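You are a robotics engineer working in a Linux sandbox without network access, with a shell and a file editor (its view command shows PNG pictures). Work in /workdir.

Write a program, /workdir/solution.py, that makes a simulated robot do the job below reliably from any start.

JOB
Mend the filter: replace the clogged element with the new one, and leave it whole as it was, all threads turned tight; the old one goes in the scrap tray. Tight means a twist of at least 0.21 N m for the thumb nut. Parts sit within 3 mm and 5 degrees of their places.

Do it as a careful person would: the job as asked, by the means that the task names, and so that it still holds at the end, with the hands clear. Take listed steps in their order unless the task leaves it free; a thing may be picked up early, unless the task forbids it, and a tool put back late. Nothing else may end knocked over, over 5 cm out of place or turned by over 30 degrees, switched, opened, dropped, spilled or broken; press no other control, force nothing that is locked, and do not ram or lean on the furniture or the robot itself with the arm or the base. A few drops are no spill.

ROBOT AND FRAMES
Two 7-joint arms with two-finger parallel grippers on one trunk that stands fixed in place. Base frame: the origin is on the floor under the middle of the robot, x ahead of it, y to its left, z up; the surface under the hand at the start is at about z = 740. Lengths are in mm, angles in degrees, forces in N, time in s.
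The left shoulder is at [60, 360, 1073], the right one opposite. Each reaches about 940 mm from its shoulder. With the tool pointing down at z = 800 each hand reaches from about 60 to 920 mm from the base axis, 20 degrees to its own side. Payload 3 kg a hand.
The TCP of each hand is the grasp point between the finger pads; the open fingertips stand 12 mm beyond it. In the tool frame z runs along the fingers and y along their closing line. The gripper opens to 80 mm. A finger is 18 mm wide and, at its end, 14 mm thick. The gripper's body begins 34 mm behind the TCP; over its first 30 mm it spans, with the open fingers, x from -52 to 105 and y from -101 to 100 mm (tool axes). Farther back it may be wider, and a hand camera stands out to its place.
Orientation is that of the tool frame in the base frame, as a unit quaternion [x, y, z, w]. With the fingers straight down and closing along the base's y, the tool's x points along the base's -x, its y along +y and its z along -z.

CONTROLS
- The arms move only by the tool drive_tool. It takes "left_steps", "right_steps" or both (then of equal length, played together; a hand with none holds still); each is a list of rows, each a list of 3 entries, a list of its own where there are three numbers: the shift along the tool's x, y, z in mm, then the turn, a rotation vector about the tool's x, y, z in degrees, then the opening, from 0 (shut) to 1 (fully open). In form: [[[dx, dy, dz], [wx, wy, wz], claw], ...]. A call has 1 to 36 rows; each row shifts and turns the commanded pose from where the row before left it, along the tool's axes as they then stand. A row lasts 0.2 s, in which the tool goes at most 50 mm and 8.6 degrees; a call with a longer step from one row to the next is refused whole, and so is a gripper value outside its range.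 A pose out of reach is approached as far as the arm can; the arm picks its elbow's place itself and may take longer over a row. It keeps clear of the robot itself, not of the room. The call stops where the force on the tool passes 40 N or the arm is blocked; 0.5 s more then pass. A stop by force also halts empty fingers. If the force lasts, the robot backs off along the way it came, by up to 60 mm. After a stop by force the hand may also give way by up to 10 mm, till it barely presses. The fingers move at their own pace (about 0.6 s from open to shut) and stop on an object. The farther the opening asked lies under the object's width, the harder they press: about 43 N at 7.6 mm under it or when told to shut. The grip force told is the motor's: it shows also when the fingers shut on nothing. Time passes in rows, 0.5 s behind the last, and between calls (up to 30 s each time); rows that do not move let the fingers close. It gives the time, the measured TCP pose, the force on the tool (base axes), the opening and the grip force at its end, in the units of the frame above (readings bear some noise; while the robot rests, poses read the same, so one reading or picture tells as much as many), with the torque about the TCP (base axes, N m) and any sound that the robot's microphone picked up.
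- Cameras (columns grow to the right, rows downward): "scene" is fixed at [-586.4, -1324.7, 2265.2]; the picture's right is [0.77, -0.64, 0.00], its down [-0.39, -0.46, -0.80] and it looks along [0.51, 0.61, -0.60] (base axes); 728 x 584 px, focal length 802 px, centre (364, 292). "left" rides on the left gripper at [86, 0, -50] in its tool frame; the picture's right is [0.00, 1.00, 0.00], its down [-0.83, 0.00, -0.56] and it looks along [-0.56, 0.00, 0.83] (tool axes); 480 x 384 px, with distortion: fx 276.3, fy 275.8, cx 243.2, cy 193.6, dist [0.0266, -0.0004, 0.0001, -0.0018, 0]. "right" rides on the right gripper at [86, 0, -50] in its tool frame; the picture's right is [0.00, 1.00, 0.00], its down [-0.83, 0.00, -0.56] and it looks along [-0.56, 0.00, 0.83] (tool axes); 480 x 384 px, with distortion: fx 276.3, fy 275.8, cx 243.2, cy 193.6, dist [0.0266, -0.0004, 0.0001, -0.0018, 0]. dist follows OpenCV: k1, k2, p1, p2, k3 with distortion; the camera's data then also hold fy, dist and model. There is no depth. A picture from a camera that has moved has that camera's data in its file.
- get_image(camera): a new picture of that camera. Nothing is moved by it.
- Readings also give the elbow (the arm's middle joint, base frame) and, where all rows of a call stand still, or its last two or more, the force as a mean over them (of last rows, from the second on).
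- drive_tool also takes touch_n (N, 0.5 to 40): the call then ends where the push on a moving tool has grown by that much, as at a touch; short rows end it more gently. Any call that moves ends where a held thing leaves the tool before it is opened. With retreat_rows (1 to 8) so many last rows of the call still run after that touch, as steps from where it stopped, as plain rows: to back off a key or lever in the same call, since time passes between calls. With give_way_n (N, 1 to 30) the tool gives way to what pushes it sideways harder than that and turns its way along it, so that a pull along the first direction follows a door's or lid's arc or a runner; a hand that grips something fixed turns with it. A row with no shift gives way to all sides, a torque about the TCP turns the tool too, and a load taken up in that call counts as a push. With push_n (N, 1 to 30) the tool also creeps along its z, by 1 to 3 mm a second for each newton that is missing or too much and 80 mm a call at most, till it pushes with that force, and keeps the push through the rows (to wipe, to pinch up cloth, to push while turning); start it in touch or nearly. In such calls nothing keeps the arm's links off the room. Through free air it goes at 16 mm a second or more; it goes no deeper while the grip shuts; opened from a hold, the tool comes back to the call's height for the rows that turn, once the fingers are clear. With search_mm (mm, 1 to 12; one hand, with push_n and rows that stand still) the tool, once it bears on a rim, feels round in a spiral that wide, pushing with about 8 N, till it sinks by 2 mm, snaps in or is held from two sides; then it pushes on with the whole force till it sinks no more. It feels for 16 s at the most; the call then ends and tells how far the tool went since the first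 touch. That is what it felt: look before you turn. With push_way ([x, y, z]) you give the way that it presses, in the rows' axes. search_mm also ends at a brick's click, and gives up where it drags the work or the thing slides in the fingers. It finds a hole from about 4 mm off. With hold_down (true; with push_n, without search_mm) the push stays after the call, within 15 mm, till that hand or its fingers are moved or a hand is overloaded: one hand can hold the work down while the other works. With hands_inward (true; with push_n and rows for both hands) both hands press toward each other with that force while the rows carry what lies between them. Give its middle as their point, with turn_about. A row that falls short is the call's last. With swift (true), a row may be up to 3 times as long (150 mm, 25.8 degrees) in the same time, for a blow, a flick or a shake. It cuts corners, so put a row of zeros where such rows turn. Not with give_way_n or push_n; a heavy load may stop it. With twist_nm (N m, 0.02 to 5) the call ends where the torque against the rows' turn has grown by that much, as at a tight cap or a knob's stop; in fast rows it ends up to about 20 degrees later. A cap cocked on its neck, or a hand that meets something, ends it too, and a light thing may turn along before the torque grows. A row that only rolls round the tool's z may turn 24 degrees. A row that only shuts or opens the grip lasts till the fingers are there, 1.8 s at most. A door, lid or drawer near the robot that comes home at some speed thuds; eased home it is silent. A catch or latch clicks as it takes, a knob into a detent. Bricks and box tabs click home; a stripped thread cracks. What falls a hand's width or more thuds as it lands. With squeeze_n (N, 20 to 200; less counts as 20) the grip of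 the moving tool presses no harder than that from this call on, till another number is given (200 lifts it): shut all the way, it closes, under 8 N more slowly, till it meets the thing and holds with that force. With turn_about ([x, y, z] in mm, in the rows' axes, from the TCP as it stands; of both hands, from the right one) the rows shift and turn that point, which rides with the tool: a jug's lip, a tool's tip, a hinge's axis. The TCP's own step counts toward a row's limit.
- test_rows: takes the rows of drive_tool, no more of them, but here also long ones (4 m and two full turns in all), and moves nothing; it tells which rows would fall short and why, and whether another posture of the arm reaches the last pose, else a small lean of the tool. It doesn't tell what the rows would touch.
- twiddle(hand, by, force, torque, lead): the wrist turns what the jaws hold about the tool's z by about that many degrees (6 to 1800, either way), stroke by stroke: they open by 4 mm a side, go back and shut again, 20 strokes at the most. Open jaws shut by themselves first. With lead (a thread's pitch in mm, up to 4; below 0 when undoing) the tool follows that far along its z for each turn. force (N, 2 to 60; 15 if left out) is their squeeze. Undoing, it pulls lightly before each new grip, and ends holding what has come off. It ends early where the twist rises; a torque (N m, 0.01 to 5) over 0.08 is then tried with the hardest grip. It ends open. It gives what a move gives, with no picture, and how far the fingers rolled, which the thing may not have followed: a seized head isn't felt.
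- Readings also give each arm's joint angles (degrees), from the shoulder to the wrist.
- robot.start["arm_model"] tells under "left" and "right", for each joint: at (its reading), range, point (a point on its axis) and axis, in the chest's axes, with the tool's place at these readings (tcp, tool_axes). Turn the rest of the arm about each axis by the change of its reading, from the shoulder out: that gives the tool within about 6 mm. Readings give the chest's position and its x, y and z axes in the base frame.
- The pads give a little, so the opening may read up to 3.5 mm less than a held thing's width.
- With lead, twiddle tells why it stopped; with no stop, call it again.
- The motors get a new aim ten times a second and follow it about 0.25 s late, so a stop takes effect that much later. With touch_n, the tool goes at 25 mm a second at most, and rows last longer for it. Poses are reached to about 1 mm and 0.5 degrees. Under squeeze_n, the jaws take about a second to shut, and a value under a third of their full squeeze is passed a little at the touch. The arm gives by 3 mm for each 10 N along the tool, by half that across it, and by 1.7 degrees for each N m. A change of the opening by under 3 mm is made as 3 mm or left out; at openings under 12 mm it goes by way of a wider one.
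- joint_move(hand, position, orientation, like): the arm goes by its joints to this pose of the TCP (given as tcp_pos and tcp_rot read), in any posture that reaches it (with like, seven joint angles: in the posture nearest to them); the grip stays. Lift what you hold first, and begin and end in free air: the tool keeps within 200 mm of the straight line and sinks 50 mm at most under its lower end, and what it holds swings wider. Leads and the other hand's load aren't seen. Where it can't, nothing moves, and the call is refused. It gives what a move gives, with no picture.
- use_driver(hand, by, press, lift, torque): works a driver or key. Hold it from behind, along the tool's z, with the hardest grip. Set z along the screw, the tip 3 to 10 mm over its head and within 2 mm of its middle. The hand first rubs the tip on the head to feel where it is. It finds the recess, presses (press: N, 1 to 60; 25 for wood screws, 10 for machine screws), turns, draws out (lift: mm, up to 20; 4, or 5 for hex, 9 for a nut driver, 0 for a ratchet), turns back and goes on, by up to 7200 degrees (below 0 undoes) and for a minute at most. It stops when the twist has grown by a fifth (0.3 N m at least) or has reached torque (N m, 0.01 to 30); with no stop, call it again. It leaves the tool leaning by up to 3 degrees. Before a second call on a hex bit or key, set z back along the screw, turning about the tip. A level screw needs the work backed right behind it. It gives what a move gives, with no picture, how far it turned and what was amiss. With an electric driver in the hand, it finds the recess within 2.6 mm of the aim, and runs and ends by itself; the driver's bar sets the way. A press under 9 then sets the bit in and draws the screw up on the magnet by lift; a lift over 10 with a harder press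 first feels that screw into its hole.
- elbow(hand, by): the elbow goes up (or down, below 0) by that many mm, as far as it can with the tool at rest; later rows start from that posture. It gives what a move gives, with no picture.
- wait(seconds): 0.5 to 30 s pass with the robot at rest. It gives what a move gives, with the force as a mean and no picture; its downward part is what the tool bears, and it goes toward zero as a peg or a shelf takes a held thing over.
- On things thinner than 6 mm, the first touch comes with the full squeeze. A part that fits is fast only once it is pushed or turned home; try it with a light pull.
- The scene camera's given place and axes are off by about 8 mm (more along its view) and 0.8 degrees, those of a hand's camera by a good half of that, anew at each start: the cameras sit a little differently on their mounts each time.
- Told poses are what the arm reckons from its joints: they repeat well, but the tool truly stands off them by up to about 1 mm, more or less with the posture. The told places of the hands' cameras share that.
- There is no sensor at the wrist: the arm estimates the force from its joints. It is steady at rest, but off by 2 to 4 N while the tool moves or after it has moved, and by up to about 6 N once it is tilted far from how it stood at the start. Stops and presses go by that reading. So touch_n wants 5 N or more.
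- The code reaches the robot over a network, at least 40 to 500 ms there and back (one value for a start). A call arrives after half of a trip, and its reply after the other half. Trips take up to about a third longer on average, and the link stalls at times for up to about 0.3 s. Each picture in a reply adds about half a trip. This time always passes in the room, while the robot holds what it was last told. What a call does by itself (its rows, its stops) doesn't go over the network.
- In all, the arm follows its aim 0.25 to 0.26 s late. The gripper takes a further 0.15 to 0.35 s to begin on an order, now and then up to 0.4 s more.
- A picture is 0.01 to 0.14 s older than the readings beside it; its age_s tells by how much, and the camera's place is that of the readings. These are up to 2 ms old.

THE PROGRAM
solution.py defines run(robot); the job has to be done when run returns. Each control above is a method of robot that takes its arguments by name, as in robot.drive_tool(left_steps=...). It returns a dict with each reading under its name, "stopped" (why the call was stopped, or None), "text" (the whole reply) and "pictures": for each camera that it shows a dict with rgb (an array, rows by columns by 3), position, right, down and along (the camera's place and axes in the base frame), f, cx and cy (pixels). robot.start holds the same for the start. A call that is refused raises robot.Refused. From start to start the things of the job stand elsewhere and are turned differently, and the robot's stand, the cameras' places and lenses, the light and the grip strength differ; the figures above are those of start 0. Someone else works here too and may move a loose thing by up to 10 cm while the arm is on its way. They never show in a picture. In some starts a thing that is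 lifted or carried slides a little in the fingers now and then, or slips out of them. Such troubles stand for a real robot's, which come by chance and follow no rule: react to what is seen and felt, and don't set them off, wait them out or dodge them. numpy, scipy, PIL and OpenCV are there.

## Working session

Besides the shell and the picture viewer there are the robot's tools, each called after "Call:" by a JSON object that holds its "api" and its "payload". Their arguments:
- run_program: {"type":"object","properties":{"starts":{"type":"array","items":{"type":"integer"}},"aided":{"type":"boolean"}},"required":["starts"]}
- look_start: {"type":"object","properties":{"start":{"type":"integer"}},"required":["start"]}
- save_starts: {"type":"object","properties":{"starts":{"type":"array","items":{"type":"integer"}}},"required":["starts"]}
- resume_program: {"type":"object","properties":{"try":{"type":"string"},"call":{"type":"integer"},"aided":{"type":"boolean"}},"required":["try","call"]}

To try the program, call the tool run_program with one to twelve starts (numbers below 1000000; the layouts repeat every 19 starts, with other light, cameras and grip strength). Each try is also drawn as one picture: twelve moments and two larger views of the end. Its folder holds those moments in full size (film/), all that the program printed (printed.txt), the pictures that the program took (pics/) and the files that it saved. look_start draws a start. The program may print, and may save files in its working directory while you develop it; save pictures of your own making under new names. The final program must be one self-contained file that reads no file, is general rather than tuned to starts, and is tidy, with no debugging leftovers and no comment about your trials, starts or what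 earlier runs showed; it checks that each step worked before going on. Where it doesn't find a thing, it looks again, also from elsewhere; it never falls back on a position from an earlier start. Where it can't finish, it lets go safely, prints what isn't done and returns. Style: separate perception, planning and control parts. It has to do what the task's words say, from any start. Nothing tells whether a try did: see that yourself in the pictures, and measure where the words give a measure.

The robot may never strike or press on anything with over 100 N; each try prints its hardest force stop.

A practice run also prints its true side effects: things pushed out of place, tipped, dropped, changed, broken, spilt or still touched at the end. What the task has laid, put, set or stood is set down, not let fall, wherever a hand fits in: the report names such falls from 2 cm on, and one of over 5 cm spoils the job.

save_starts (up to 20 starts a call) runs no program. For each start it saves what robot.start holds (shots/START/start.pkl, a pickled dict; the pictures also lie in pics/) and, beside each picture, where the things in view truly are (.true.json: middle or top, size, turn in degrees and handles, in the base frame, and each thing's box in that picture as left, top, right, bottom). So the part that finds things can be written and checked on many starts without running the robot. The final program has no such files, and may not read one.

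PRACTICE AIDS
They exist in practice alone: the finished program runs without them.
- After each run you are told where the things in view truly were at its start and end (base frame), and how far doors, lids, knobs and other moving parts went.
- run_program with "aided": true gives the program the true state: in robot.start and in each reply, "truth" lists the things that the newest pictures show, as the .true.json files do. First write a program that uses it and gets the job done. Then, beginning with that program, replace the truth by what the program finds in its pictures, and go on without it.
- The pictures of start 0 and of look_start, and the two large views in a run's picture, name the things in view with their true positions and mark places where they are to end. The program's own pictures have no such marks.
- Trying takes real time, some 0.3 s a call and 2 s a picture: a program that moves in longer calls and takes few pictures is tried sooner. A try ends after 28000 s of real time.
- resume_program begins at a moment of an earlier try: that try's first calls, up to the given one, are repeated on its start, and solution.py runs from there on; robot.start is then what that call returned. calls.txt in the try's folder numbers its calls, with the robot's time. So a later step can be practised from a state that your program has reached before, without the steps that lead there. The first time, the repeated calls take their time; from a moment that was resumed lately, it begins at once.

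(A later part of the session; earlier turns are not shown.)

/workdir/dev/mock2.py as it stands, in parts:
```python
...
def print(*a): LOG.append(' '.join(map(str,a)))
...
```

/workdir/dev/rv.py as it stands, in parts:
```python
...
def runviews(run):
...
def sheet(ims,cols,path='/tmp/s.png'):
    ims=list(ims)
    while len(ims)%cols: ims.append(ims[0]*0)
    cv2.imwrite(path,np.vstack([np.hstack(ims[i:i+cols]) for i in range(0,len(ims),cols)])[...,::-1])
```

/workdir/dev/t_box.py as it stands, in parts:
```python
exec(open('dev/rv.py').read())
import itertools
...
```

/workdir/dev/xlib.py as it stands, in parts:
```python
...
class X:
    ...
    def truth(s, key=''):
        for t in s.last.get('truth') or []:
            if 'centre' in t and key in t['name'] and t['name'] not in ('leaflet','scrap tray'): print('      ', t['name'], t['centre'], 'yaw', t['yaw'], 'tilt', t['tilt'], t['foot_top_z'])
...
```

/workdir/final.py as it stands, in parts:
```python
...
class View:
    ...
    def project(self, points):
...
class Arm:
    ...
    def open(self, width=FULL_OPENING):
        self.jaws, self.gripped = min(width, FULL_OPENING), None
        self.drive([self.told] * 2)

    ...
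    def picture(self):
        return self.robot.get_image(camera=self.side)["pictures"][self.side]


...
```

```bash
cd /workdir && grep -n -A22 "FOUND thumb nut \[-69" runs/018_start9/log.txt | cut -c1-260; grep -n "twidd" runs/018_start9/log.txt | cut -c1-260 | head -20; echo; grep -B14 -A3 "#210 " runs/018_start6/log.txt | cut -c1-230;  grep -B8 -A3 "#239 " runs/018_start10/log.txt | cut -c1-230
```

```text
327:FOUND thumb nut [-69. 217.   8.] lean 0 head -118 0.75 ERR [-1.2  0.7 -0.2] tilt 180
328-APPROACH thumb nut
329-  #227 t541.9 drive 3  [390.4 167.5 835.2] y-5 t0 e [-0.4 -0.2  0.4] F [-0.4  0.7 -0.2] o 59.5 j [-6, 4, 35, 159, -8, 18, 30] 
330-  #228 look
331-  believe thumb nut True [-68.7 217.4  -0. ] lean 0 0.54 ERR [-1.3  0.7 -0.2] tilt 180 [(0.54, 0)]
332-  #229 t542.9 drive 1  [390.2 167.2 809.8] y-5 t0 e [-0.5 -0.5 -0. ] F [ 0.7  1.4 -0.4] o 59.5 j [-3, 10, 28, 158, -20, 14, 40] 
333-  #230 t545.3 drive 9 {'touch_n': 10} [390.2 167.7 764.7] y-5 t-0 e [-0.5  0.  -0.1] F [1.5 0.  0.6] o 59.5 j [9, 20, 13, 154, -36, 8, 52] 
334-  #231 t547.2 drive 2  [390.2 167.6 764.8] y-5 t-0 e [-0.4 -0.1  0. ] F [1.6 0.1 0.5] o 30.7 j [9, 20, 13, 154, -36, 8, 52] 
335-  #232 t548.0 drive 1 {'touch_n': 20} [390.6 167.7 770.1] y-5 t-0 e [0.1 0.  0.3] F [ 1.9  0.6 -2.1] o 30.7 j [8, 19, 15, 155, -35, 8, 51] 
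336-  #233 t549.0 drive 2  [389.9 167.5 804.6] y-5 t0 e [-0.6 -0.2 -0.3] F [ 0.6 -0.2 -2.1] o 30.7 j [-2, 11, 26, 158, -23, 13, 42] 
337-PUT_ON_ROD thumb nut
338-  #234 t551.8 drive 10  [459.1 -49.3 964.7] y-12 t-0 e [ 0.2  0.3 -0. ] F [-0.3  0.5 -1.4] o 30.7 j [1, 16, 46, 120, -15, 49, 44] 
339-  #235 look
340-  inhand thumb nut d [-0.  0. -0.] tilt -0.1->-0.1 0.49 ERR [-0.4  0.6 -0.2] tilt 180
341-  #236 t552.8 drive 1  [459.5 -48.9 955.5] y-12 t-0 e [0.6 0.7 0.8] F [ 0.9  0.2 -0.7] o 30.7 j [1, 17, 46, 121, -16, 48, 45] 
342-  #237 t554.8 drive 7 {'touch_n': 7.0} [459.3 -49.6 925.4] y-12 t-0 e [ 0.3 -0.2  0.7] F [0.8 0.4 1.1] o 30.7 j [4, 20, 43, 121, -20, 45, 48] 
343-  #238 t559.0 drive 16 {'push_n': 5, 'twist_nm': 0.5} [460.2 -48.9 925.3] y-132 t-0 e [1.1 0.6 0.4] F [4.7 0.3 6.7] o 30.7 j [-13, 30, 62, 120, -35, 50, -63] 
344-  #239 t560.1 drive 2 {'touch_n': 6} [460.5 -48.5 925.5] y-132 t-0 e [ 0.3  0.4 -6.8] F [ 2.4 -0.3  0.6] o 30.7 j [-13, 30, 62, 120, -35, 50, -63] stopped in row 2 TOUCH
345-  #240 t561.3 drive 2  [459.1 -48.9 925.7] y-132 t-0 e [-1.4 -0.4  0.2] F [ 2.   0.  -0.1] o 44.6 j [-13, 30, 62, 120, -35, 50, -63] 
346-  #241 t562.7 drive 3  [459.  -49.2 995.4] y-132 t-0 e [-1.1 -0.6 -0.2] F [ 1.5 -0.1 -1.8] o 44.6 j [-20, 24, 70, 118, -26, 57, -68] 
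347-  #242 look
348-  believe thumb nut True [ -0.1   0.1 160.7] lean 0 0.70 ERR [-0.7  0.4  0.5] tilt 180 [(0.7, 0), (0.7, 0)]
349-APPROACH thumb nut
42:  #34 t109.7 twidd 0 {'by': -1800, 'force': 30, 'lead': -1.0} [460.1 -49.6 926.8] y60 t0 e [0.8 0.2 2.5] F [ 1.   1.3 -1.8] o 47.8 j [45, 15, 1, 121, 1, 44, 105]  fingers rolled: -870.0 strokes: 6
43:  #35 t185.6 twidd 0 {'by': -1800, 'force': 30, 'lead': -1.0} [460.6 -49.3 929.2] y60 t1 e [0.5 0.3 2.4] F [ 0.5  0.1 -1.1] o 47.8 j [40, 15, 6, 122, -1, 44, 107]  fingers rolled: -900.0 strokes: 6
44:  #36 t230.5 twidd 0 {'by': -1800, 'force': 30, 'lead': -1.0} [460.  -49.7 936.6] y51 t0 e [-0.6 -0.4  7.4] F [ 0.   0.8 -2.4] o 30.7 j [38, 14, 8, 122, -3, 44, 98] it has come off its thread and is still held fingers rolled: -530.0 strokes: 4
357:  #249 t638.4 twidd 0 {'by': 1800, 'force': 20, 'lead': 1.0, 'torque': 0.3} [459.8 -50.4 925.8] y117 t0 e [ 0.5 -0.8  0.7] F [ 0.3  0.4 -1.4] o 48.0 j [3, 21, 44, 121, -20, 45, -184]  fingers rolled: 1010.0 strokes: 7
358:  #250 t702.4 twidd 0 {'by': 1800, 'force': 20, 'lead': 1.0, 'torque': 0.3} [459.7 -49.9 926.3] y87 t0 e [-0.1  0.5  0.5] F [ 0.  -0.6 -2.1] o 47.8 j [-9, 26, 57, 121, -31, 48, -207]  fingers rolled: 930.0 strokes: 6
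359:  #251 t766.8 twidd 0 {'by': 1800, 'force': 20, 'lead': 1.0, 'torque': 0.3} [459.5 -49.1 927.5] y86 t1 e [-0.2  0.8  1.2] F [ 0.9  0.4 -0.2] o 47.5 j [-10, 26, 58, 121, -31, 47, -207]  fingers rolled: 900.0 strokes: 6
360:  #252 t831.2 twidd 0 {'by': 1800, 'force': 20, 'lead': 1.0, 'torque': 0.3} [459.4 -49.1 929.5] y85 t1 e [-0.1 -0.   2. ] F [ 0.8 -1.3 -0.2] o 47.5 j [-10, 26, 58, 121, -31, 48, -208]  fingers rolled: 900.0 strokes: 6
361:  #253 t895.4 twidd 0 {'by': 1800, 'force': 20, 'lead': 1.0, 'torque': 0.3} [459.3 -50.1 930.8] y85 t1 e [-0.1 -1.   1.3] F [ 1.5  0.3 -1.7] o 47.5 j [-11, 26, 58, 122, -31, 46, -208]  fingers rolled: 900.0 strokes: 6
362:  #254 t959.2 twidd 0 {'by': 1800, 'force': 20, 'lead': 1.0, 'torque': 0.3} [458.9 -49.8 934.6] y84 t2 e [-0.4  0.3  3.8] F [ 1.5  0.9 -0.8] o 46.8 j [-13, 26, 61, 122, -32, 46, -209]  fingers rolled: 900.0 strokes: 6
391:  #275 t1063.1 twidd 0 {'by': 1800, 'force': 20, 'lead': 1.0, 'torque': 0.3} [459.4 -49.7 925.8] y88 t0 e [0.  0.3 1.2] F [ 0.9  0.  -1. ] o 48.0 j [-9, 27, 57, 121, -30, 48, -206]  fingers rolled: 1150.0 strokes: 7
392:  #276 t1127.3 twidd 0 {'by': 1800, 'force': 20, 'lead': 1.0, 'torque': 0.3} [459.7 -48.8 927.3] y88 t0 e [0.3 0.9 1.5] F [-0.4  0.1 -1.8] o 47.8 j [-10, 27, 58, 121, -30, 48, -206]  fingers rolled: 900.0 strokes: 6
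393:  #277 t1191.7 twidd 0 {'by': 1800, 'force': 20, 'lead': 1.0, 'torque': 0.3} [459.8 -48.7 927.5] y87 t0 e [0.1 0.1 0.2] F [ 0.4 -0.2 -1.2] o 47.5 j [-10, 27, 58, 121, -31, 48, -207]  fingers rolled: 900.0 strokes: 6
394:  #278 t1256.0 twidd 0 {'by': 1800, 'force': 20, 'lead': 1.0, 'torque': 0.3} [459.6 -49.6 927.4] y86 t0 e [-0.2 -0.9 -0.1] F [ 0.1 -1.4 -1.3] o 47.3 j [-10, 27, 58, 120, -31, 49, -207]  fingers rolled: 900.0 strokes: 6
395:  #279 t1320.1 twidd 0 {'by': 1800, 'force': 20, 'lead': 1.0, 'torque': 0.3} [459.7 -50.7 928.1] y86 t0 e [ 0.1 -1.1  0.7] F [ 0.2  0.  -1.5] o 47.0 j [-10, 27, 58, 120, -31, 48, -207]  fingers rolled: 900.0 strokes: 6
396:  #280 t1384.4 twidd 0 {'by': 1800, 'force': 20, 'lead': 1.0, 'torque': 0.3} [459.9 -49.6 929.1] y86 t0 e [0.2 1.1 1. ] F [ 0.5  0.6 -1.4] o 47.0 j [-10, 27, 58, 121, -31, 48, -208]  fingers rolled: 900.0 strokes: 6
427:  #303 t1492.4 twidd 0 {'by': 1800, 'force': 20, 'lead': 1.0, 'torque': 0.3} [460.4 -49.5 923.9] y91 t0 e [ 1.1  0.1 -0.1] F [ 1.   0.3 -0.7] o 48.0 j [-6, 25, 54, 121, -28, 47, -205]  fingers rolled: 1120.0 strokes: 7
428:  #304 t1556.8 twidd 0 {'by': 1800, 'force': 20, 'lead': 1.0, 'torque': 0.3} [459.5 -49.9 923.8] y90 t0 e [-0.9 -0.4 -0.1] F [-0.2  0.7 -1.8] o 48.0 j [-10, 27, 58, 121, -31, 48, -203]  fingers rolled: 900.0 strokes: 6
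429:  #305 t1620.9 twidd 0 {'by': 1800, 'force': 20, 'lead': 1.0, 'torque': 0.3} [459.4 -49.8 926. ] y89 t1 e [-0.1  0.1  2.2] F [ 1.4  0.7 -1. ] o 48.0 j [-10, 27, 58, 121, -31, 48, -204]  fingers rolled: 900.0 strokes: 6
430:  #306 t1684.8 twidd 0 {'by': 1800, 'force': 20, 'lead': 1.0, 'torque': 0.3} [459.5 -49.6 927.4] y88 t1 e [0.1 0.2 1.4] F [ 0.3  0.5 -1.4] o 48.0 j [-11, 27, 59, 121, -31, 48, -205]  fingers rolled: 900.0 strokes: 6
431:  #307 t1749.0 twidd 0 {'by': 1800, 'force': 20, 'lead': 1.0, 'torque': 0.3} [459.7 -49.8 929.2] y88 t1 e [ 0.2 -0.2  1.8] F [ 0.5  0.6 -0.7] o 48.0 j [-12, 28, 60, 121, -31, 48, -206]  fingers rolled: 900.0 strokes: 6

PUT_ON_ROD cover
  #202 t548.9 drive 11  [ 612.2   -0.7 1068.3] y-176 t0 e [ 1.8 -0.  -0.2] F [ 1.2  1.5 -1.6] o 29.3 j [42, 20, -11, 92, 4, 68, -145] 
  #203 look
  inhand cover d [-0. -0.  0.] tilt 0.3->0.3 0.44 ERR [0.5 0.6 0.8] tilt 0
  #204 t550.0 drive 1  [ 611.    -0.6 1059. ] y-176 t0 e [0.6 0.1 0.5] F [ 0.7  1.  -2.1] o 29.3 j [42, 20, -11, 93, 4, 67, -145] 
  #205 t555.8 drive 32 {'touch_n': 7.0} [611.8  -2.  940.2] y-177 t-0 e [ 1.2 -1.4 37.7] F [ 1.  -0.5  0.9] o 29.3 j [43, 28, -11, 101, 6, 52, -147] stopped in row 26 TOUCH
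  #206 t562.0 drive 3 {'push_n': 8, 'search_mm': 5} [611.3  -0.2 908.5] y-176 t0 e [ -0.5   1.8 -31.7] F [-0.9  1.   0.1] o 29.3 j [42, 30, -10, 102, 6, 48, -147] stopped in row 3 it sank and bears again, or is held from two sides
  #207 t563.4 drive 2  [611.3  -0.2 908.5] y-176 t0 e [-0. -0.  0.] F [-0.6  0.9  0. ] o 43.4 j [42, 30, -10, 102, 6, 48, -147] 
  #208 t564.6 drive 3  [612.2   0.2 978.6] y-176 t0 e [0.9 0.4 0.1] F [-1.   1.3 -1.4] o 43.4 j [41, 24, -9, 100, 4, 56, -146] 
  #209 look
  believe cover True [ 0.  -0.  39.3] lean 0 0.93 ERR [-1.  -0.7  0.3] tilt 0 [(0.93, 0), (0.93, 0), (0.27, 0)]
TIGHTEN
BRING thumb nut on the filter
APPROACH thumb nut
  #210 t566.6 drive 5  [577.4  64.7 903.5] y169 t2 e [ 30.2 -46.9  67.5] F [-0.3  0.2  0.1] o 60.5 j [37, 20, -7, 119, 6, 38, -165] stopped in row 5 the force on the tool passed its limit at 40 N (the readings are from after the s
PRINT thumb nut: the hand didn't get through: stopped in row 5 (left hand): the force on the tool passed its limit at 40 N (the readings are from after the stop); the commanded pose is now the measured one
  #211 t567.6 drive 2  [577.4  64.8 903.6] y169 t2 e [-0.   0.1  0.1] F [ 0.   1.  -1.1] o 68.4 j [37, 20, -8, 119, 6, 38, -165]  stops so far: 1, the hardest at 40 N
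  #212 t569.0 drive 4  [577.6  64.9 950.9] y169 t2 e [ 0.2  0.2 -0.1] F [-1.4  0.3 -1. ] o 68.4 j [38, 15, -8, 118, 2, 45, -162]  stops so far: 1, the hardest at 40 N
  #235 t588.9 drive 32 {'touch_n': 7.0} [460.2  -0.6 908.2] y11 t0 e [ 0.2 -0.9  5.8] F [ 1.  -0.6  2. ] o 29.2 j [33, 12, 9, 130, -3, 38, 56] stopped in row 32 TOUCH
  #236 t590.4 drive 2  [460.2  -0.6 908.2] y11 t0 e [0. 0. 0.] F [ 1.1 -0.7  1.9] o 43.0 j [33, 12, 9, 130, -3, 38, 56] 
  #237 t591.7 drive 3  [460.3   0.2 978.8] y11 t-0 e [0.1 0.8 0.6] F [1.  0.6 0.2] o 43.0 j [32, 5, 10, 127, -1, 48, 54] 
  #238 look
  believe cover True [ 0.1 -0.3 40. ] lean 0 0.93 ERR [-1.2 -0.   1.5] tilt 0 [(0.93, 0), (0.93, 0), (0.19, 0)]
TIGHTEN
BRING thumb nut on the filter
APPROACH thumb nut
  #239 t593.7 drive 5  [490.8  63.3 904.7] y18 t0 e [-26.5 -57.5  68.2] F [ 0.5 -0.3  4.2] o 59.9 j [28, 10, 6, 133, -1, 37, 54] stopped in row 4 the force on the tool passed its limit at 40 N (the readings are from after the stop
PRINT thumb nut: the hand didn't get through: stopped in row 4 (left hand): the force on the tool passed its limit at 40 N (the readings are from after the stop); the commanded pose is now the measured one
  #240 t595.0 drive 2  [490.7  63.4 904.7] y18 t0 e [-0.1  0.1  0. ] F [ 1.2 -0.2  0.8] o 68.0 j [28, 10, 6, 133, -1, 37, 54]  stops so far: 1, the hardest at 40 N
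  #241 t596.4 drive 4  [489.3  62.9 951. ] y18 t0 e [-1.5 -0.4 -0.5] F [ 0.2 -0.1 -1. ] o 68.0 j [28, 5, 7, 131, -1, 44, 54]  stops so far: 1, the hardest at 40 N
```

```bash
cd /workdir && grep -A60 "DROP clogged" runs/018_start7/log.txt | cut -c1-210 | head -90
```

```text
DROP clogged element row 1 of 9 [ -4.8 -97.  242.1]
  #104 t373.1 drive 5  [ 401.4 -163.1  982.9] y-4 t45 e [  -7.6 -163.1  -25.4] F [ 1.2  3.9 -1. ] o 60.9 j [38, 40, 13, 76, 23, 98, 43]  heard: thud
PRINT clogged element: it slipped out of the fingers (practice)
  #105 t374.7 drive 2  [ 401.6 -162.8  983. ] y-4 t45 e [0.2 0.3 0.1] F [ 1.2  3.9 -0.9] o 68.7 j [38, 40, 13, 76, 23, 98, 42]  heard: thud
SEARCH clogged element
  #106 t376.8 drive 7  [ 342.7 -126.1 1021.4] y-32 t-0 e [-0.   0.5  0.4] F [ 1.1 -1.5 -0.1] o 68.7 j [46, 6, 14, 119, -2, 55, 29] 
  #107 look
  #108 t380.5 drive 13  [ 446.1 -110.1 1020.8] y-130 t0 e [ 0.4 -0.  -0.2] F [ 0.  -1.4  1.2] o 68.7 j [34, 14, 18, 109, -5, 58, -76] 
  #109 look
INSPECT clogged element
  #110 t385.4 drive 7  [ 277.8 -317.2 1010. ] y-148 t0 e [1.3 1.1 0.3] F [ 1.5 -0.6  1.2] o 68.7 j [56, 34, 22, 81, -13, 68, -69] 
  #111 look
  #112 t388.4 drive 13  [ 234.6 -311.5 1010.2] y-81 t-0 e [19.  -3.3  0.5] F [ 2.2 -0.2  1.7] o 68.7 j [64, 29, 14, 87, -7, 64, -1] 
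PRINT clogged element: the hand didn't get through: fell short
  #113 t389.8 drive 2  [ 234.7 -311.5 1010.2] y-81 t-0 e [0.1 0.  0. ] F [ 2.2 -0.4  1.7] o 76.8 j [64, 29, 14, 87, -7, 64, -1] 
SEARCH clogged element
  #114 t391.9 drive 7  [ 344.4 -126.4 1021.6] y-32 t0 e [1.7 0.2 0.6] F [ 0.1 -0.8 -0.3] o 76.8 j [55, 6, 5, 119, -1, 55, 28] 
  #115 look
  #116 t395.6 drive 13  [ 446.3 -110.7 1021.6] y-130 t0 e [ 0.6 -0.6  0.6] F [-0.2 -0.4  1.7] o 76.8 j [46, 13, 5, 109, -2, 58, -78] 
  #117 look
INSPECT clogged element
  #118 t400.7 drive 8  [ 251.2 -343.9  965.3] y-151 t0 e [0.5 0.9 0.1] F [-0.8 -0.1  1.3] o 76.8 j [64, 40, 15, 77, -10, 65, -71] 
  #119 look
  #120 t403.7 drive 13  [ 228.6 -340.   965.1] y-116 t0 e [38.3 -8.  -0.1] F [ 3.3 -1.5  0.4] o 76.8 j [52, 41, 34, 80, -24, 66, -27] 
PRINT clogged element: the hand didn't get through: fell short
  #121 t404.8 drive 2  [ 228.6 -340.   965. ] y-116 t0 e [ 0.   0.  -0.1] F [ 3.2 -1.4  0.5] o 79.6 j [52, 42, 34, 80, -24, 66, -27] 
SEARCH clogged element
  #122 t407.8 drive 11  [ 342.7 -125.8 1020.4] y-32 t0 e [-0.   0.8 -0.6] F [-1.  -1.6 -0.5] o 79.6 j [34, 6, 26, 120, -3, 55, 30] 
  #123 look
  #124 t411.4 drive 13  [ 446.3 -110.1 1020.2] y-130 t-0 e [ 0.6 -0.  -0.8] F [-0.1 -0.5  0.5] o 79.6 j [22, 15, 30, 109, -9, 58, -73] 
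  #125 look
INSPECT clogged element
  #126 t417.6 drive 12  [403.  -96.  965.2] y135 t-0 e [ 0.5 -0.4 -0. ] F [ 1.8 -0.2  0.8] o 79.6 j [12, 15, 42, 120, -13, 49, -162] 
  #127 look
  #128 t424.2 drive 27  [333.7 -56.6 965.2] y-14 t0 e [-0.2 -0.1 -0. ] F [1.4 0.2 1.6] o 79.6 j [26, 0, 31, 136, 0, 44, 42] 
  #129 look
  believe clogged element False [(0.31, 90), (0.3, 90), (0.25, 90), (0.23, 90)] {'name': 'clogged element', 'centre': [337.0, -51.0, 27.0], 'size': [54.0, 54.0, 70.0], 'yaw': 124.0, 'tilt': 90, 'foot_top_z': [-
INSPECT clogged element
  #130 t430.6 drive 17  [ 276.7 -315.  1011.2] y-148 t-0 e [0.4 0.2 0.6] F [1.7 0.5 1.7] o 79.6 j [40, 40, 44, 81, -28, 71, -62] 
  #131 look
  #132 t433.7 drive 13  [ 235.4 -308.7 1011.1] y-82 t-0 e [20.  -3.6  0.5] F [ 0.6 -0.8  0.1] o 79.6 j [48, 32, 34, 88, -19, 66, 4] 
PRINT clogged element: the hand didn't get through: fell short
  #133 t434.8 drive 2  [ 235.5 -308.7 1011.1] y-82 t-0 e [0.1 0.  0. ] F [ 0.6 -0.9  0.1] o 79.6 j [48, 32, 34, 88, -19, 66, 4] 
SEARCH clogged element
  #134 t437.0 drive 7  [ 342.6 -126.3 1022.1] y-32 t0 e [-0.1  0.3  1.1] F [-0.9 -1.1  0.2] o 79.6 j [34, 6, 27, 119, -3, 55, 30] 
  #135 look
  #136 t440.7 drive 13  [ 445.5 -109.4 1020.9] y-130 t0 e [-0.2  0.7 -0.1] F [ 0.7 -1.   0.9] o 79.6 j [22, 15, 30, 109, -9, 59, -73] 
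  #137 look
INSPECT clogged element
  #138 t445.9 drive 8  [ 251.4 -345.2  965.2] y-151 t0 e [ 0.8 -0.1 -0. ] F [ 0.4 -0.5  1.4] o 79.6 j [52, 44, 33, 76, -24, 67, -64] 
  #139 look
  #140 t448.0 drive 13  [ 231.7 -341.   965.7] y-120 t-0 e [41.5 -8.6  0.5] F [ 1.1 -1.2  1.7] o 79.6 j [53, 41, 32, 80, -22, 65, -32] 
PRINT clogged element: the hand didn't get through: fell short
  #141 t449.1 drive 2  [ 231.8 -341.1  965.6] y-120 t-0 e [ 0.1 -0.1 -0.1] F [ 1.  -1.2  1.6] o 79.6 j [53, 41, 32, 80, -22, 65, -32] 
SEARCH clogged element
  #142 t452.1 drive 11  [ 343.6 -127.1 1022. ] y-32 t-0 e [ 0.9 -0.5  1. ] F [ 1.  -1.2  0.7] o 79.6 j [40, 6, 21, 119, -3, 56, 30] 
  #143 look
  #144 t455.8 drive 13  [ 446.9 -110.5 1021.8] y-130 t0 e [ 1.2 -0.4  0.8] F [-2.3 -1.1  0. ] o 79.6 j [28, 14, 24, 109, -7, 59, -75] 
  #145 look
INSPECT clogged element
  #146 t460.9 drive 8  [ 251.1 -344.   966.1] y-151 t0 e [0.  0.4 0.9] F [ 1.2  1.3 -0.5] o 79.6 j [54, 42, 29, 77, -21, 66, -66] 
```

```bash
cd /workdir && for f in runs/01[0-8]*/log.txt; do grep -H -B3 -E "slipped out of the fingers$" $f | grep -E "#|PRINT" | sed -E 's/ e \[[^]]*\]//; s/ F \[[^]]*\]//; s/ j \[[^]]*\]//; s/runs\///; s/\/log.txt//' | cut -c1-170 | tail -8; done
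```

```text
015_start0-  #126 t416.0 drive 2  [549.8 121.  907.6] y-43 t0 o 29.3 
015_start0-  #127 t417.7 drive 10  [ 550.   122.  1019.1] y-43 t-0 o 0.0 stopped in row 4 the held thing left the tool
015_start0:PRINT cover: it slipped out of the fingers
015_start1-  #33 t82.5 drive 3  [407.5  52.  934.2] y-33 t1 o 29.5 stopped in row 3 the force on the tool passed its limit at 40 N (the readings are from after the stop) 
015_start1-PRINT thumb nut: the hand didn't get through: stopped in row 3 (left hand): the force on the tool passed its limit at 40 N (the readings are from after the sto
015_start1-  #34 t83.7 drive 3  [406.7  52.1 964.9] y-33 t1 o 14.0 stopped in row 3 the held thing left the tool stops so far: 3, the hardest at 50 N
015_start1:PRINT thumb nut: it slipped out of the fingers
015_start11:PRINT retainer: it slipped out of the fingers
015_start11-  #83 t316.6 drive 10 {'touch_n': 10} [410.6  49.1 855.7] y25 t45 o 79.6 
015_start11-  #84 t318.2 drive 2  [410.5  49.2 855.8] y25 t45 o 53.3 
015_start11-  #85 t320.3 drive 11  [410.2  50.2 922.4] y26 t45 o 5.7 stopped in row 5 the held thing left the tool
015_start11:PRINT clogged element: it slipped out of the fingers
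015_start11-  #145 t430.0 drive 2  [530.2 249.8 906.6] y-58 t0 o 28.8 
015_start11-  #146 t431.4 drive 11  [ 530.4  249.5 1019. ] y-58 t0 o 0.0 stopped in row 4 the held thing left the tool
015_start11:PRINT cover: it slipped out of the fingers
015_start15-  #110 t375.0 drive 2  [428.7 228.2 848.4] y75 t45 o 52.5 
015_start15-  #111 t377.6 drive 20  [420.7 115.  998.3] y58 t45 o 0.0 stopped in row 8 the held thing left the tool heard: thud
015_start15:PRINT clogged element: it slipped out of the fingers
015_start17-  #140 t431.2 drive 2  [448.6 152.2 805. ] y-31 t0 o 30.0 
015_start17-  #141 t433.6 drive 10  [485.6  31.5 941.2] y-34 t0 o 0.0 stopped in row 8 the held thing left the tool heard: thud
015_start17:PRINT thumb nut: it slipped out of the fingers
015_start5-  #47 t253.7 drive 11  [ 461.  -100.2 1068.4] y-52 t0 o 29.3 
015_start5-  #48 t257.0 drive 12  [440.3 138.4 903. ] y-61 t0 o 21.3 
015_start5:PRINT cover: it slipped out of the fingers
015_start8-  #38 t262.3 drive 2  [710.4   1.3 967.5] y81 t0 o 29.7 
015_start8-  #39 t265.9 drive 18  [649.5 179.9 928.1] y-20 t-0 o 19.9 stopped in row 14 the held thing left the tool heard: thud
015_start8:PRINT thumb nut: it slipped out of the fingers
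015_start8-  #96 t352.3 drive 2  [739.8 142.8 848.5] y-133 t45 o 53.2 
015_start8-  #97 t355.0 drive 9  [ 710.8    5.8 1008.4] y-130 t45 o 0.0 stopped in row 9 the held thing left the tool heard: thud
015_start8:PRINT new element: it slipped out of the fingers
018_start12-  #169 t506.5 drive 2  [697.9 150.3 811.9] y-21 t0 o 19.4 
018_start12-  #170 t508.6 drive 9  [710.5 130.9 944.6] y-22 t0 o 0.0 stopped in row 6 the held thing left the tool heard: thud
018_start12:PRINT retainer: it slipped out of the fingers
018_start2-  #185 t465.0 drive 2  [612.2 248.5 794.5] y-41 t15 o 29.6 
018_start2-  #186 t465.8 drive 1 {'touch_n': 20} [613.2 248.4 798.5] y-41 t15 o 29.6 
018_start2-  #187 t467.0 drive 2  [613.3 248.6 834.3] y-41 t15 o 0.0 stopped in row 2 the held thing left the tool
018_start2:PRINT cover: it slipped out of the fingers
018_start2-  #220 t521.5 drive 2  [538.1 250.5 907. ] y-44 t0 o 29.6 
018_start2-  #221 t522.7 drive 11  [ 538.3  249.9 1012.3] y-44 t-0 o 0.0 stopped in row 4 the held thing left the tool
018_start2:PRINT cover: it slipped out of the fingers
018_start7-  #84 t335.2 drive 2  [408.7  -1.1 855.8] y-161 t45 o 52.4 
018_start7-  #85 t336.1 drive 1 {'touch_n': 20} [409.   -1.  860.5] y-161 t45 o 52.4 
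018_start7-  #86 t338.1 drive 10  [409.4  -0.3 925.6] y-161 t45 o 5.4 stopped in row 5 the held thing left the tool
018_start7:PRINT clogged element: it slipped out of the fingers
```

```bash
cd /workdir && cat > /tmp/v.py <<'E'
exec(open('dev/rv.py').read())
V,rod=runviews('018_start9')
ims=[]
for n,v in V.items():
    t=v.truth.get('thumb nut')
    if not t: continue
    c=np.array(t['centre'],float); d=np.linalg.norm(c-v.camera.at)
    if d<235:
        u=v.project(c[None])[0]
        if np.isfinite(u).all() and 30<u[0]<450 and 30<u[1]<354:
            h=int(276*24/d); im=cv2.getRectSubPix(v.picture['rgb'],(2*h,2*h),tuple(map(float,u)))
            im=cv2.resize(im,(180,180),interpolation=cv2.INTER_CUBIC); im=np.clip(im*(170/np.percentile(im,80)),0,255).astype(np.uint8)
            cv2.putText(im,f"{n} t{t['tilt']} d{d:.0f}",(2,12),0,.45,(255,0,0)); ims.append(im)
print(len(ims)); sheet(ims[:32],8)
E
python /tmp/v.py
```

```text
31
```

View /tmp/s.png

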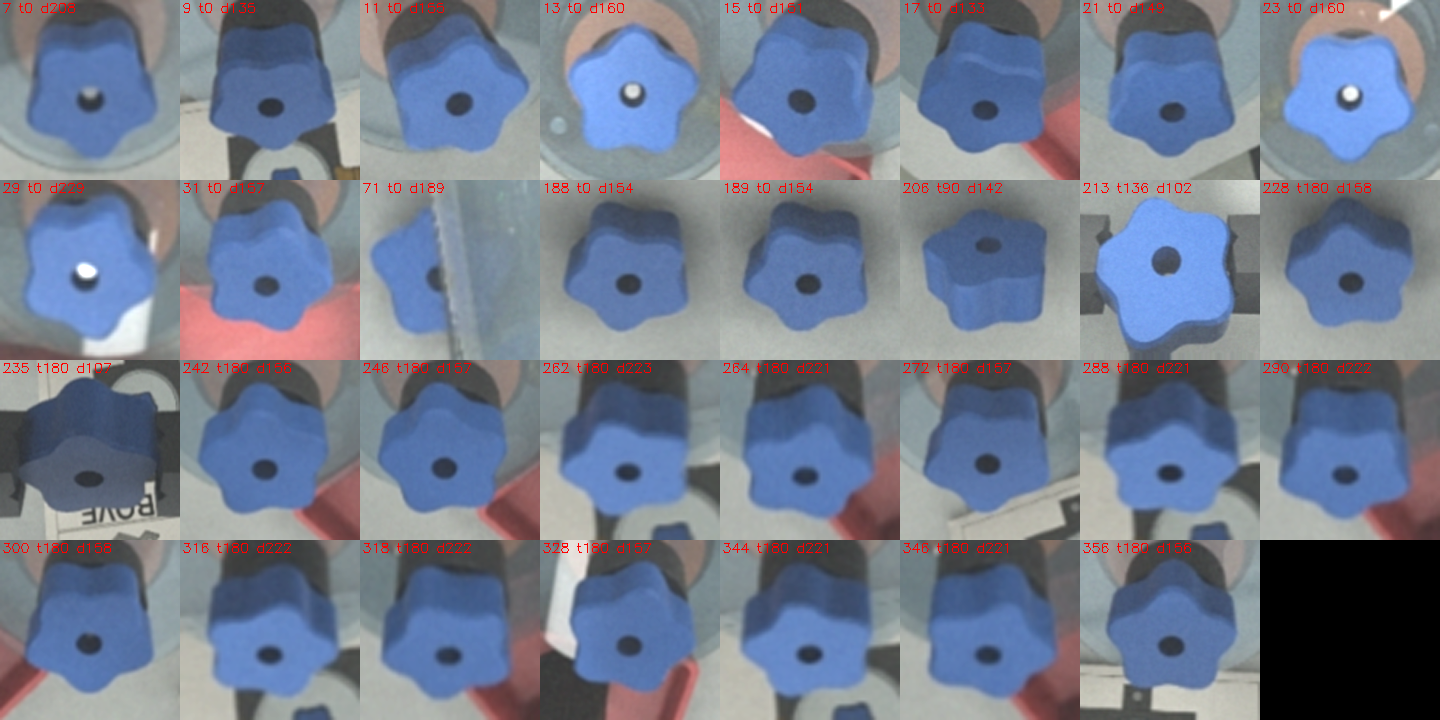

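```bash
cd /workdir && for f in runs/018*/log.txt runs/015*/log.txt; do echo $f | sed 's/runs\///;s/\/log.txt//' | tr '\n' ' '; grep -A9 "PUT_ON_ROD thumb" $f | grep -E "touch_n|push_n|believe" | sed -E 's/.*\} \[[^]]* ([0-9.]+) *\] y.* e \[[^]]* (-?[0-9.]+) *\] F.*\] ?(.*)$/\1(\2)\3/; s/stopped in row [0-9]+ //' | cut -c1-40 | tr '\n' '|'; echo; done; grep -A32 "PUT_ON_ROD thumb" runs/018_start5/log.txt | cut -c1-220 | tail -34
```

```text
018_start0 
018_start1 
018_start10 932.8(6.5)TOUCH stops so far: 1, the har|932.7(-0.1) stops so far: 1, the hardest|932.7(-7.)TOUCH stops so far: 1, the har|
018_start12 932.1(6.1)TOUCH|931.7(-0.4)|931.7(-7.)TOUCH|
018_start14 932.8(6.5)TOUCH|932.4(-0.4)|932.5(-6.9)TOUCH|
018_start18 934.(9.1)TOUCH|931.(-3.)|930.6(-0.4)|930.6(-7.)TOUCH|
018_start2 934.9(9.1)TOUCH|932.5(-2.4)|932.2(-0.3)|932.2(-7.)TOUCH|
018_start3 
018_start5 931.9(6.6)TOUCH|931.6(-0.3)|931.6(-7.)TOUCH|
018_start6 935.9(10.4)TOUCH stops so far: 1, the ha|932.1(-3.8)stops so far: 1, the hardest |931.9(-0.2) stops so far: 1, the hardest|931.9(-7.)TOUCH stops so far: 1, the har|
018_start7 
018_start9 925.4(0.7)|925.3(0.4)|925.5(-6.8)TOUCH|
015_start0 
015_start1 934.1(8.)TOUCH stops so far: 3, the hard|931.4(-2.7)stops so far: 3, the hardest |931.(-0.4) stops so far: 3, the hardest |931.(-7.)TOUCH stops so far: 3, the hard|
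015_start11 
015_start12 932.7(6.9)TOUCH|932.4(-0.3)|932.4(-7.)TOUCH|
015_start15 931.9(6.1)TOUCH|931.6(-0.3)|931.7(-6.9)TOUCH|
015_start17 935.3(9.5)TOUCH|932.6(-2.7)|932.2(-0.4)|932.2(-7.)TOUCH|
015_start2 931.7(6.5)TOUCH|931.5(-0.2)|931.6(-6.9)TOUCH|
015_start3 925.7(2.6)|924.(0.2)the torque grew by the amount a|930.5(-0.5)|927.6(4.5)TOUCH|925.5(-2.1)the torque grew by the amount|932.3(-0.2)|
015_start4 935.1(9.5)TOUCH|932.1(-3.)|931.7(-0.4)|931.8(-6.9)TOUCH|
015_start5 933.1(6.7)TOUCH|932.7(-0.4)|932.7(-7.)TOUCH|
015_start8 
015_start9 931.4(6.3)TOUCH|931.2(-0.2)|931.2(-7.)TOUCH|
  #238 t580.1 drive 1 {'touch_n': 20} [390.4   8.9 770.1] y-22 t-0 e [-0.8 -1.1 -0.5] F [-2.4 -1.4 -0.6] o 30.4 j [51, 25, -3, 139, 4, 16, 22] 
  #239 t581.1 drive 2  [390.6  10.3 806.1] y-22 t0 e [-0.4  0.6  0.6] F [-3.  -4.1 -1.8] o 30.4 j [51, 19, -4, 140, 4, 20, 23] 
PUT_ON_ROD thumb nut
  #240 t583.7 drive 9  [ 461.2 -100.3  966. ] y-29 t-0 e [0.5 0.7 0.7] F [-2.4 -0.6  0.3] o 30.4 j [54, 17, -5, 112, 2, 50, 19] 
  #241 look
  inhand thumb nut d [ 0.  0. -0.] tilt 0.0->0.0 0.42 ERR [-0.4  0.   1.5] tilt 0
  #242 t584.7 drive 1  [ 460.3 -100.4  954.9] y-29 t-0 e [-0.4  0.6 -0.4] F [-3.2 -3.6 -0.1] o 30.4 j [54, 18, -5, 112, 2, 50, 18] 
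  #243 t586.6 drive 6 {'touch_n': 7.0} [ 460.3 -100.2  931.9] y-29 t-0 e [-0.3  0.6  6.6] F [-2.3 -3.   0.9] o 30.4 j [53, 20, -5, 113, 2, 47, 18] stopped in row 6 TOUCH
  #244 t590.2 drive 15 {'push_n': 5, 'twist_nm': 0.5} [ 459.9 -100.2  931.6] y-149 t0 e [-0.4  0.  -0.3] F [-5.6  1.2  3.2] o 30.4 j [35, 21, 15, 113, -7, 47, -95] 
  #245 t591.3 drive 2 {'touch_n': 6} [ 459.9 -100.2  931.6] y-149 t0 e [ 0.  0. -7.] F [-6.3  2.4  0.4] o 30.4 j [35, 21, 15, 113, -7, 47, -95] stopped in row 2 TOUCH
  #246 t593.2 drive 2  [ 459.9 -100.2  931.6] y-149 t0 e [0. 0. 0.] F [-2.7 -1.7  0.3] o 44.5 j [35, 21, 15, 113, -7, 47, -95] 
  #247 t594.4 drive 3  [ 460.1 -100.4 1001.2] y-149 t0 e [ 0.2 -0.2 -0.4] F [-2.4 -2.7 -0.8] o 44.5 j [34, 15, 16, 110, -5, 55, -97] 
  #248 look
  believe thumb nut True [  0.   -0.1 165.4] lean 0 0.68 ERR [ 0.1 -0.7  0.3] tilt 0 [(0.68, 0), (0.68, 0)]
APPROACH thumb nut
  #249 t596.0 drive 1  [ 460.6 -101.5 1001.4] y-150 t0 e [ 0.5 -0.8  0.1] F [-2.2 -2.4 -0.2] o 60.4 j [34, 15, 16, 110, -5, 55, -97] 
  #250 look
  believe thumb nut True [ -0.    0.  165.4] lean 0 0.71 ERR [ 0.  -0.6  0.3] tilt 0 [(0.71, 0), (0.71, 0)]
  #251 t597.0 drive 1  [ 459.8 -100.9  976.8] y-150 t0 e [-0.2 -0.3  0.5] F [-3.1 -2.   1.3] o 60.4 j [34, 17, 16, 112, -6, 52, -97] 
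  #252 t599.6 drive 10 {'touch_n': 10} [ 460.5 -100.9  931.4] y-150 t0 e [ 0.5 -0.3  0.1] F [-3.  -3.2  0.7] o 60.4 j [34, 21, 16, 113, -8, 47, -96] 
  #253 t668.1 twidd 0 {'by': 1800, 'force': 20, 'lead': 1.0, 'torque': 0.3} [460.1 -99.5 929.6] y90 t-0 e [-0.   1.2 -1.7] F [-1.6 -1.7  0.2] o 47.5 j [1, 31, 52, 112, -32, 52, -200]  fingers rolled: 1020.0 strokes: 7
  #254 t734.3 twidd 0 {'by': 1800, 'force': 20, 'lead': 1.0, 'torque': 0.3} [460.  -99.8 928.6] y89 t0 e [-0.1 -0.3 -1. ] F [-3.2 -2.  -0.6] o 47.1 j [-2, 33, 56, 112, -35, 52, -199]  fingers rolled: 900.0 strokes: 6
  #255 t760.3 twidd 0 {'by': 1800, 'force': 20, 'lead': 1.0, 'torque': 0.3} [460.1 -99.8 928.5] y-174 t1 e [ 0.1 -0.  -0.1] F [-2.4 -2.3 -0.6] o 46.0 j [12, 26, 39, 113, -22, 48, -111] the twist at the wrist rose to the 
  #256 t761.8 drive 2  [460.1 -99.8 928.5] y-174 t1 e [0. 0. 0.] F [-2.4 -2.3 -0.6] o 42.9 j [12, 26, 39, 113, -22, 48, -111] 
  #257 t763.7 drive 2  [460.  -99.8 928.5] y-174 t1 e [-0.1  0.   0. ] F [-3.8  0.2  1.1] o 29.6 j [12, 26, 39, 113, -22, 49, -111] 
  #258 t768.7 drive 36 {'twist_nm': 0.45} [460.3 -99.8 928.4] y179 t0 e [ 0.2  0.  -0.1] F [-2.2 -2.2  0.4] o 29.6 j [11, 26, 40, 113, -23, 49, -117] stopped in row 12 the torque grew by the amount asked
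  #259 t770.1 drive 2  [460.3 -99.8 928.4] y179 t0 e [-0.  0.  0.] F [-2.  -1.2 -0.4] o 43.7 j [11, 26, 40, 113, -23, 49, -117] 
  #260 t771.3 drive 3  [460.2 -99.4 998. ] y179 t0 e [-0.1  0.4 -0.4] F [-0.8 -2.   0.6] o 43.7 j [8, 20, 44, 110, -17, 56, -121] 
  #261 look
  believe thumb nut True [  0.   -0.  160.2] lean 0 0.65 ERR [ 0.1 -0.7  1. ] tilt 0 [(0.65, 0), (0.65, 0)]
PRINT The filter is mended, and the clogged element is in the scrap tray.
LEAVE
  #262 t772.9 drive 2  [459.9 -99.8 998.2] y179 t0 e [-0.4 -0.1 -0.1] F [-1.  -2.   0.3] o 57.8 j [8, 20, 44, 110, -17, 56, -121] 
  #263 t773.9 drive 2  [ 460.6 -100.2 1070.7] y179 t0 e [ 0.4 -0.5 -0.2] F [-2.  -1.7  0. ] o 57.8 j [7, 15, 46, 105, -12, 65, -124] 
```

```bash
cd /workdir && rm -rf src_018 && cp -r src src_018 && cat dev/ed.py && cat mock.sh && cat dev/mock2.py && cat dev/mock.py | head -90
```

```text
A,B,C,D,J='src/a_base.py','src/b_see.py','src/c_plan.py','src/d_ctl.py','src/e_job.py'
def sub(f,a,b):
    s=open(f).read(); assert s.count(a)==1,(f,s.count(a),a); open(f,'w').write(s.replace(a,b))
def between(f,a,b,new):
    s=open(f).read(); i=s.index(a); j=s.index(b,i); open(f,'w').write(s[:i]+new+s[j:])
(python dev/mock.py 0 1 2 3 4 5 6 7 8 9 > /tmp/a.txt 2>&1 &  python dev/mock.py 10 11 12 13 14 15 16 17 18 > /tmp/b.txt 2>&1; wait); cat /tmp/a.txt /tmp/b.txt | sed 's/-0\b/0/g; s#/0##g' | cut -c1-330
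import sys; ARG=sys.argv[1:]
exec(open('dev/mock.py').read().split("if __name__")[0])
import builtins
def settle(t,p,scene):
    m=t.middle(p); z=scene.bench+(4 if scene.over_tray(t,p) else 0); tip={NUT:58,RETAINER:68,COVER:30}.get(t,35)
    if p.lean<tip or (t in(NUT,OLD,NEW) and p.lean>180-tip): return Pose(np.array([m[0],m[1],z]))
    lean,h=t.rests[1] if p.lean<170 else t.rests[-1]
    R=turn('z',np.degrees(np.arctan2(p.axes[1,2],p.axes[0,2])))@turn('y',lean); a=m-R[:,2]*t.height/2
    return Pose(np.array([a[0],a[1],z+h]),R)
def case(seed,only=None):
    rng=np.random.default_rng(seed); n=seed%19
    steps=[0,1,2,3,4,5,6,7]; k=int(rng.choice(only or steps)); info=[]
    def edit(j,r):
        bring=j.bring; st={'done':False}
        true={}
        j.dropped=lambda t:true[t]
        bo=j.back_off
        def back(t):
            if t in j.scene.places: true[t]=j.scene.places[t]
            raise Stuck('unreachable')
        j.back_off=back
        def b(t,goal):
            if not st['done'] and len(j.left_to_do)==8-k:
                st['done']=True; sc=j.scene; sc.places.pop(t); cl=sc.cloud()
                while 1:
                    lean,h=t.rests[rng.integers(len(t.rests))] if rng.random()<.4 else t.rests[1]
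                    R=turn('z',rng.uniform(0,360))@turn('y',lean); a=rng.uniform(0,2*np.pi); d=rng.uniform(55,190)
                    m=sc.rod+d*np.array([np.cos(a),np.sin(a),0]); p=Pose(m-R[:,2]*t.height/2*[1,1,0]+UP*h,R)
                    if sc.over_tray(t,p): p.at[2]+=4
                    own=p.inverse().place(cl); dist=np.maximum(np.hypot(own[:,0],own[:,1])-t.radius,np.abs(own[:,2]-t.height/2)-t.height/2)
                    if dist.min()>1 and sc.possible(t,p) and m[0]>sc.rod[0]-130 and m[1]>sc.rod[1]-230: break
                sc.places[t]=p; info.append((k,t.name,(m-sc.rod)[:2].round().tolist(),lean,round(np.degrees(np.arctan2(R[1,2],R[0,2])))))
                j.out.append('@@')
            return bring(t,goal)
        j.bring=b
        lg=j.let_go
        def let_go(rise):
            t=j.load[0]; p=lg(rise); true[t]=settle(t,p,j.scene); return p
        j.let_go=let_go
    LOG.clear(); mock(n,edit); s=' '.join(LOG); res=LOG[-1]
    toks=res.split(); cnt=res.count('>')
    builtins.print(seed,'OK' if ' ok ' in res else 'FAIL',*info,'carries',cnt,toks[toks.index('jm')+2],'|',[x for x in LOG[:-1] if x!='||'][:3], '' if ' ok ' in res and cnt<11 else (res[:60] if 'FAIL' in res else '')+' '+res.split('@@')[-1][:int(ARG[2]) if len(ARG)>2 else 0],flush=True)
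import re
LOG=[]
def print(*a): LOG.append(' '.join(map(str,a)))
for seed in range(int(ARG[0]),int(ARG[1])): case(seed)
import pickle,json,sys,time,glob
exec(open('final.py').read())
np.set_printoptions(precision=0,suppress=True,linewidth=200)
class Mock:
    class Refused(Exception): pass
    def __init__(s,n):
        s.start=pickle.load(open(f'shots/{n}/start.pkl','rb')); s.st={k:v for k,v in s.start.items() if k!='pictures'}; s.job=None; s.rows=0; s.minroom=99; s.carry=0
        s.T=pickle.load(open('dev/layouts.pkl','rb'))[n]
        s.ch={k:Chain(s.start['arm_model'][k],Pose(np.array(s.start['chest position']))) for k in('left','right')}
    def drive_tool(s,left_steps=None,right_steps=None,**o):
        k='left' if left_steps else 'right'; rows=left_steps or right_steps; st=s.st=dict(s.st); st['stopped']=None
        p=Pose(np.array(st[k+'_tcp_pos']),Rotation.from_quat(st[k+'_tcp_rot']).as_matrix()); q=np.array(st[k+'_joint angles']); ch=s.ch[k]
        for d,w,c in rows:
            assert np.linalg.norm(d)<=50 and np.linalg.norm(w)<=8.6,(d,w)
            p0=p; p=p@Pose(np.array(d),Rotation.from_rotvec(np.radians(w)).as_matrix()); s.rows+=1; j=s.job
            if j and j.load: s.carry+=1
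            for _ in range(3):
                tool,points,axes=ch.forward(q); miss=np.r_[(p.at-tool.at)/300,Rotation.from_matrix(p.axes@tool.axes.T).as_rotvec()]
                J=np.vstack([np.cross(axes,tool.at-points).T/300,axes.T]); q=q+np.degrees(J.T@np.linalg.solve(J@J.T+1e-4*np.eye(6),miss))
            s.minroom=min(s.minroom,ch.room(q).min())
            if 'touch_n' in o and j.load:
                th,h=j.load; P=p@h; z=surface(th,P)[:,2].min()-750
                fl=(166 if th is NUT else th.seat) if gap_xy(P.at,j.scene.rod)<10 else 4 if gap_xy(P.at,j.scene.places[TRAY].at)<50 else 0
                if z<fl: p.at=p.at+UP*(fl-z); st['stopped']='touch'; break
                if p.at[2]>p0.at[2]+1 and th is NUT: p=p0; st['stopped']='touch'; break
        st[k+'_tcp_pos']=p.at; st[k+'_tcp_rot']=Rotation.from_matrix(p.axes).as_quat(); st[k+'_joint angles']=q
        st[k+'_opening']=max(c*80,s.w if c==0 else 0)
        if o.get('twist_nm')==0.45: st['stopped']='torque'
        return st
    def joint_move(s,hand,position,orientation,like):
        q=np.array(like); q[1]=10; p=Pose(np.array(position),Rotation.from_quat(orientation).as_matrix()); ch=s.ch['left']; s.jm=getattr(s,'jm',0)+1
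        for _ in range(30):
            tool,points,axes=ch.forward(q); miss=np.r_[(p.at-tool.at)/300,Rotation.from_matrix(p.axes@tool.axes.T).as_rotvec()]
            J=np.vstack([np.cross(axes,tool.at-points).T/300,axes.T]); q=q+np.degrees(J.T@np.linalg.solve(J@J.T+1e-3*np.eye(6),miss))*0.5
        s.st=dict(s.st); s.st['left_joint angles']=q; return s.st
    def twiddle(s,by,**o):
        st=s.st=dict(s.st); st["stopped"]="twist" if by>0 else "come off"; st['left_grasp_force']=30*(by<0); st['left_opening']=30 if by<0 else 48
        st['left_tcp_pos']=st['left_tcp_pos']+UP*(-6*np.sign(by))
        if by>0: s.job.scene.places[NUT].at[2]=910
        return st
def bare_bench(v,spots,r): return np.ones(len(spots),bool)
def pose_in_hand(t,h,v): return h
def mock(n,edit=None,verbose=False):
    r=Mock(n); T=r.T; out=[]
    class J(Job):
        def look(s): return None
        def find_filter(s):
            s.go([Aim(np.array([450,-40,1190.]),0,12)]); F=[t['centre'] for k,t in T.items() if k in('thumb nut','filter cover')]
            F=F[0] if F else np.array(T['scrap tray']['centre'])+[10,160,0]
            nut=np.array([*F[:2],910.]); ok=''
            for roll,tilt,it in SIGHTINGS: ok+='x' if s.go([aim_to_see(nut+UP*16,it,s.arm.chain.bearing(nut)+roll,tilt)]) else '-'
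            out.append(ok); s.scene.rod=nut-UP*160; s.scene.places={t:Pose(s.scene.rod+UP*t.seat) for t in (NUT,COVER,RETAINER,OLD,ROD,FILTER_BASE)}
        def find_the_rest(s):
            out.append(str(len(s.look_at(s.scene.rod+[0,170,0],430,[30])))); P=s.scene.places; P[TRAY]=Pose(s.scene.rod+[-10,-160,0]); L=T['leaflet']; R=turn('z',L['yaw']+90)
            s.scene.bare=grid(s.scene.rod + [40, 220, 0], (100, 220, 0), 20); P[LEAFLET]=Pose(np.array(L['centre'])-29.5*R[:,0],R@turn('y',-63)); P[NEW]=Pose(np.array([*T['new element']['centre'][:2],750.]))
        def see_again(s,t,p): s.scene.places[t]=p; return p
        def has_moved(s,*a): return False
        def straighten(s): Job.straighten(s)
        def search(s,t): s.scene.places[t]=s.dropped(t)
        def approach(s,t):
            w=Job.approach(s,t); r.w=w; a=s.arm.aim; out.append('%s<%.0f/%.0f'%(t.name[:3],a.yaw-s.arm.chain.bearing(a.at),a.tilt)); return w
        def let_go(s,rise):
            a=s.arm.aim; p=s.last=Job.let_go(s,rise); out.append('>%.0f,%.0f@%.0f/%.0f%s'%(*(p.at-s.scene.rod)[:2],a.yaw-s.arm.chain.bearing(a.at),a.tilt,' L%.0f'%p.lean if p.lean>1 else '')); return p
    globals()['resting_poses']=lambda *a,**k:[]
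    j=r.job=J(r); j.out=out; r.w=0; t=time.time()
    if edit: edit(j,r)
    try: j.mend(); res='ok'
    except (Stuck,Setback) as e: res='FAIL '+str(e)
    print(n,res,j.scene.rod[:2],'rows',r.rows,r.carry,'room %.0f'%r.minroom,'jm',getattr(r,'jm',0),'%.0fs'%(time.time()-t),' '.join(out))
if __name__=='__main__':
    for n in map(int,sys.argv[1:]):
        try: mock(n)
        except AttributeError as e: print(n,'ERR',e)
```

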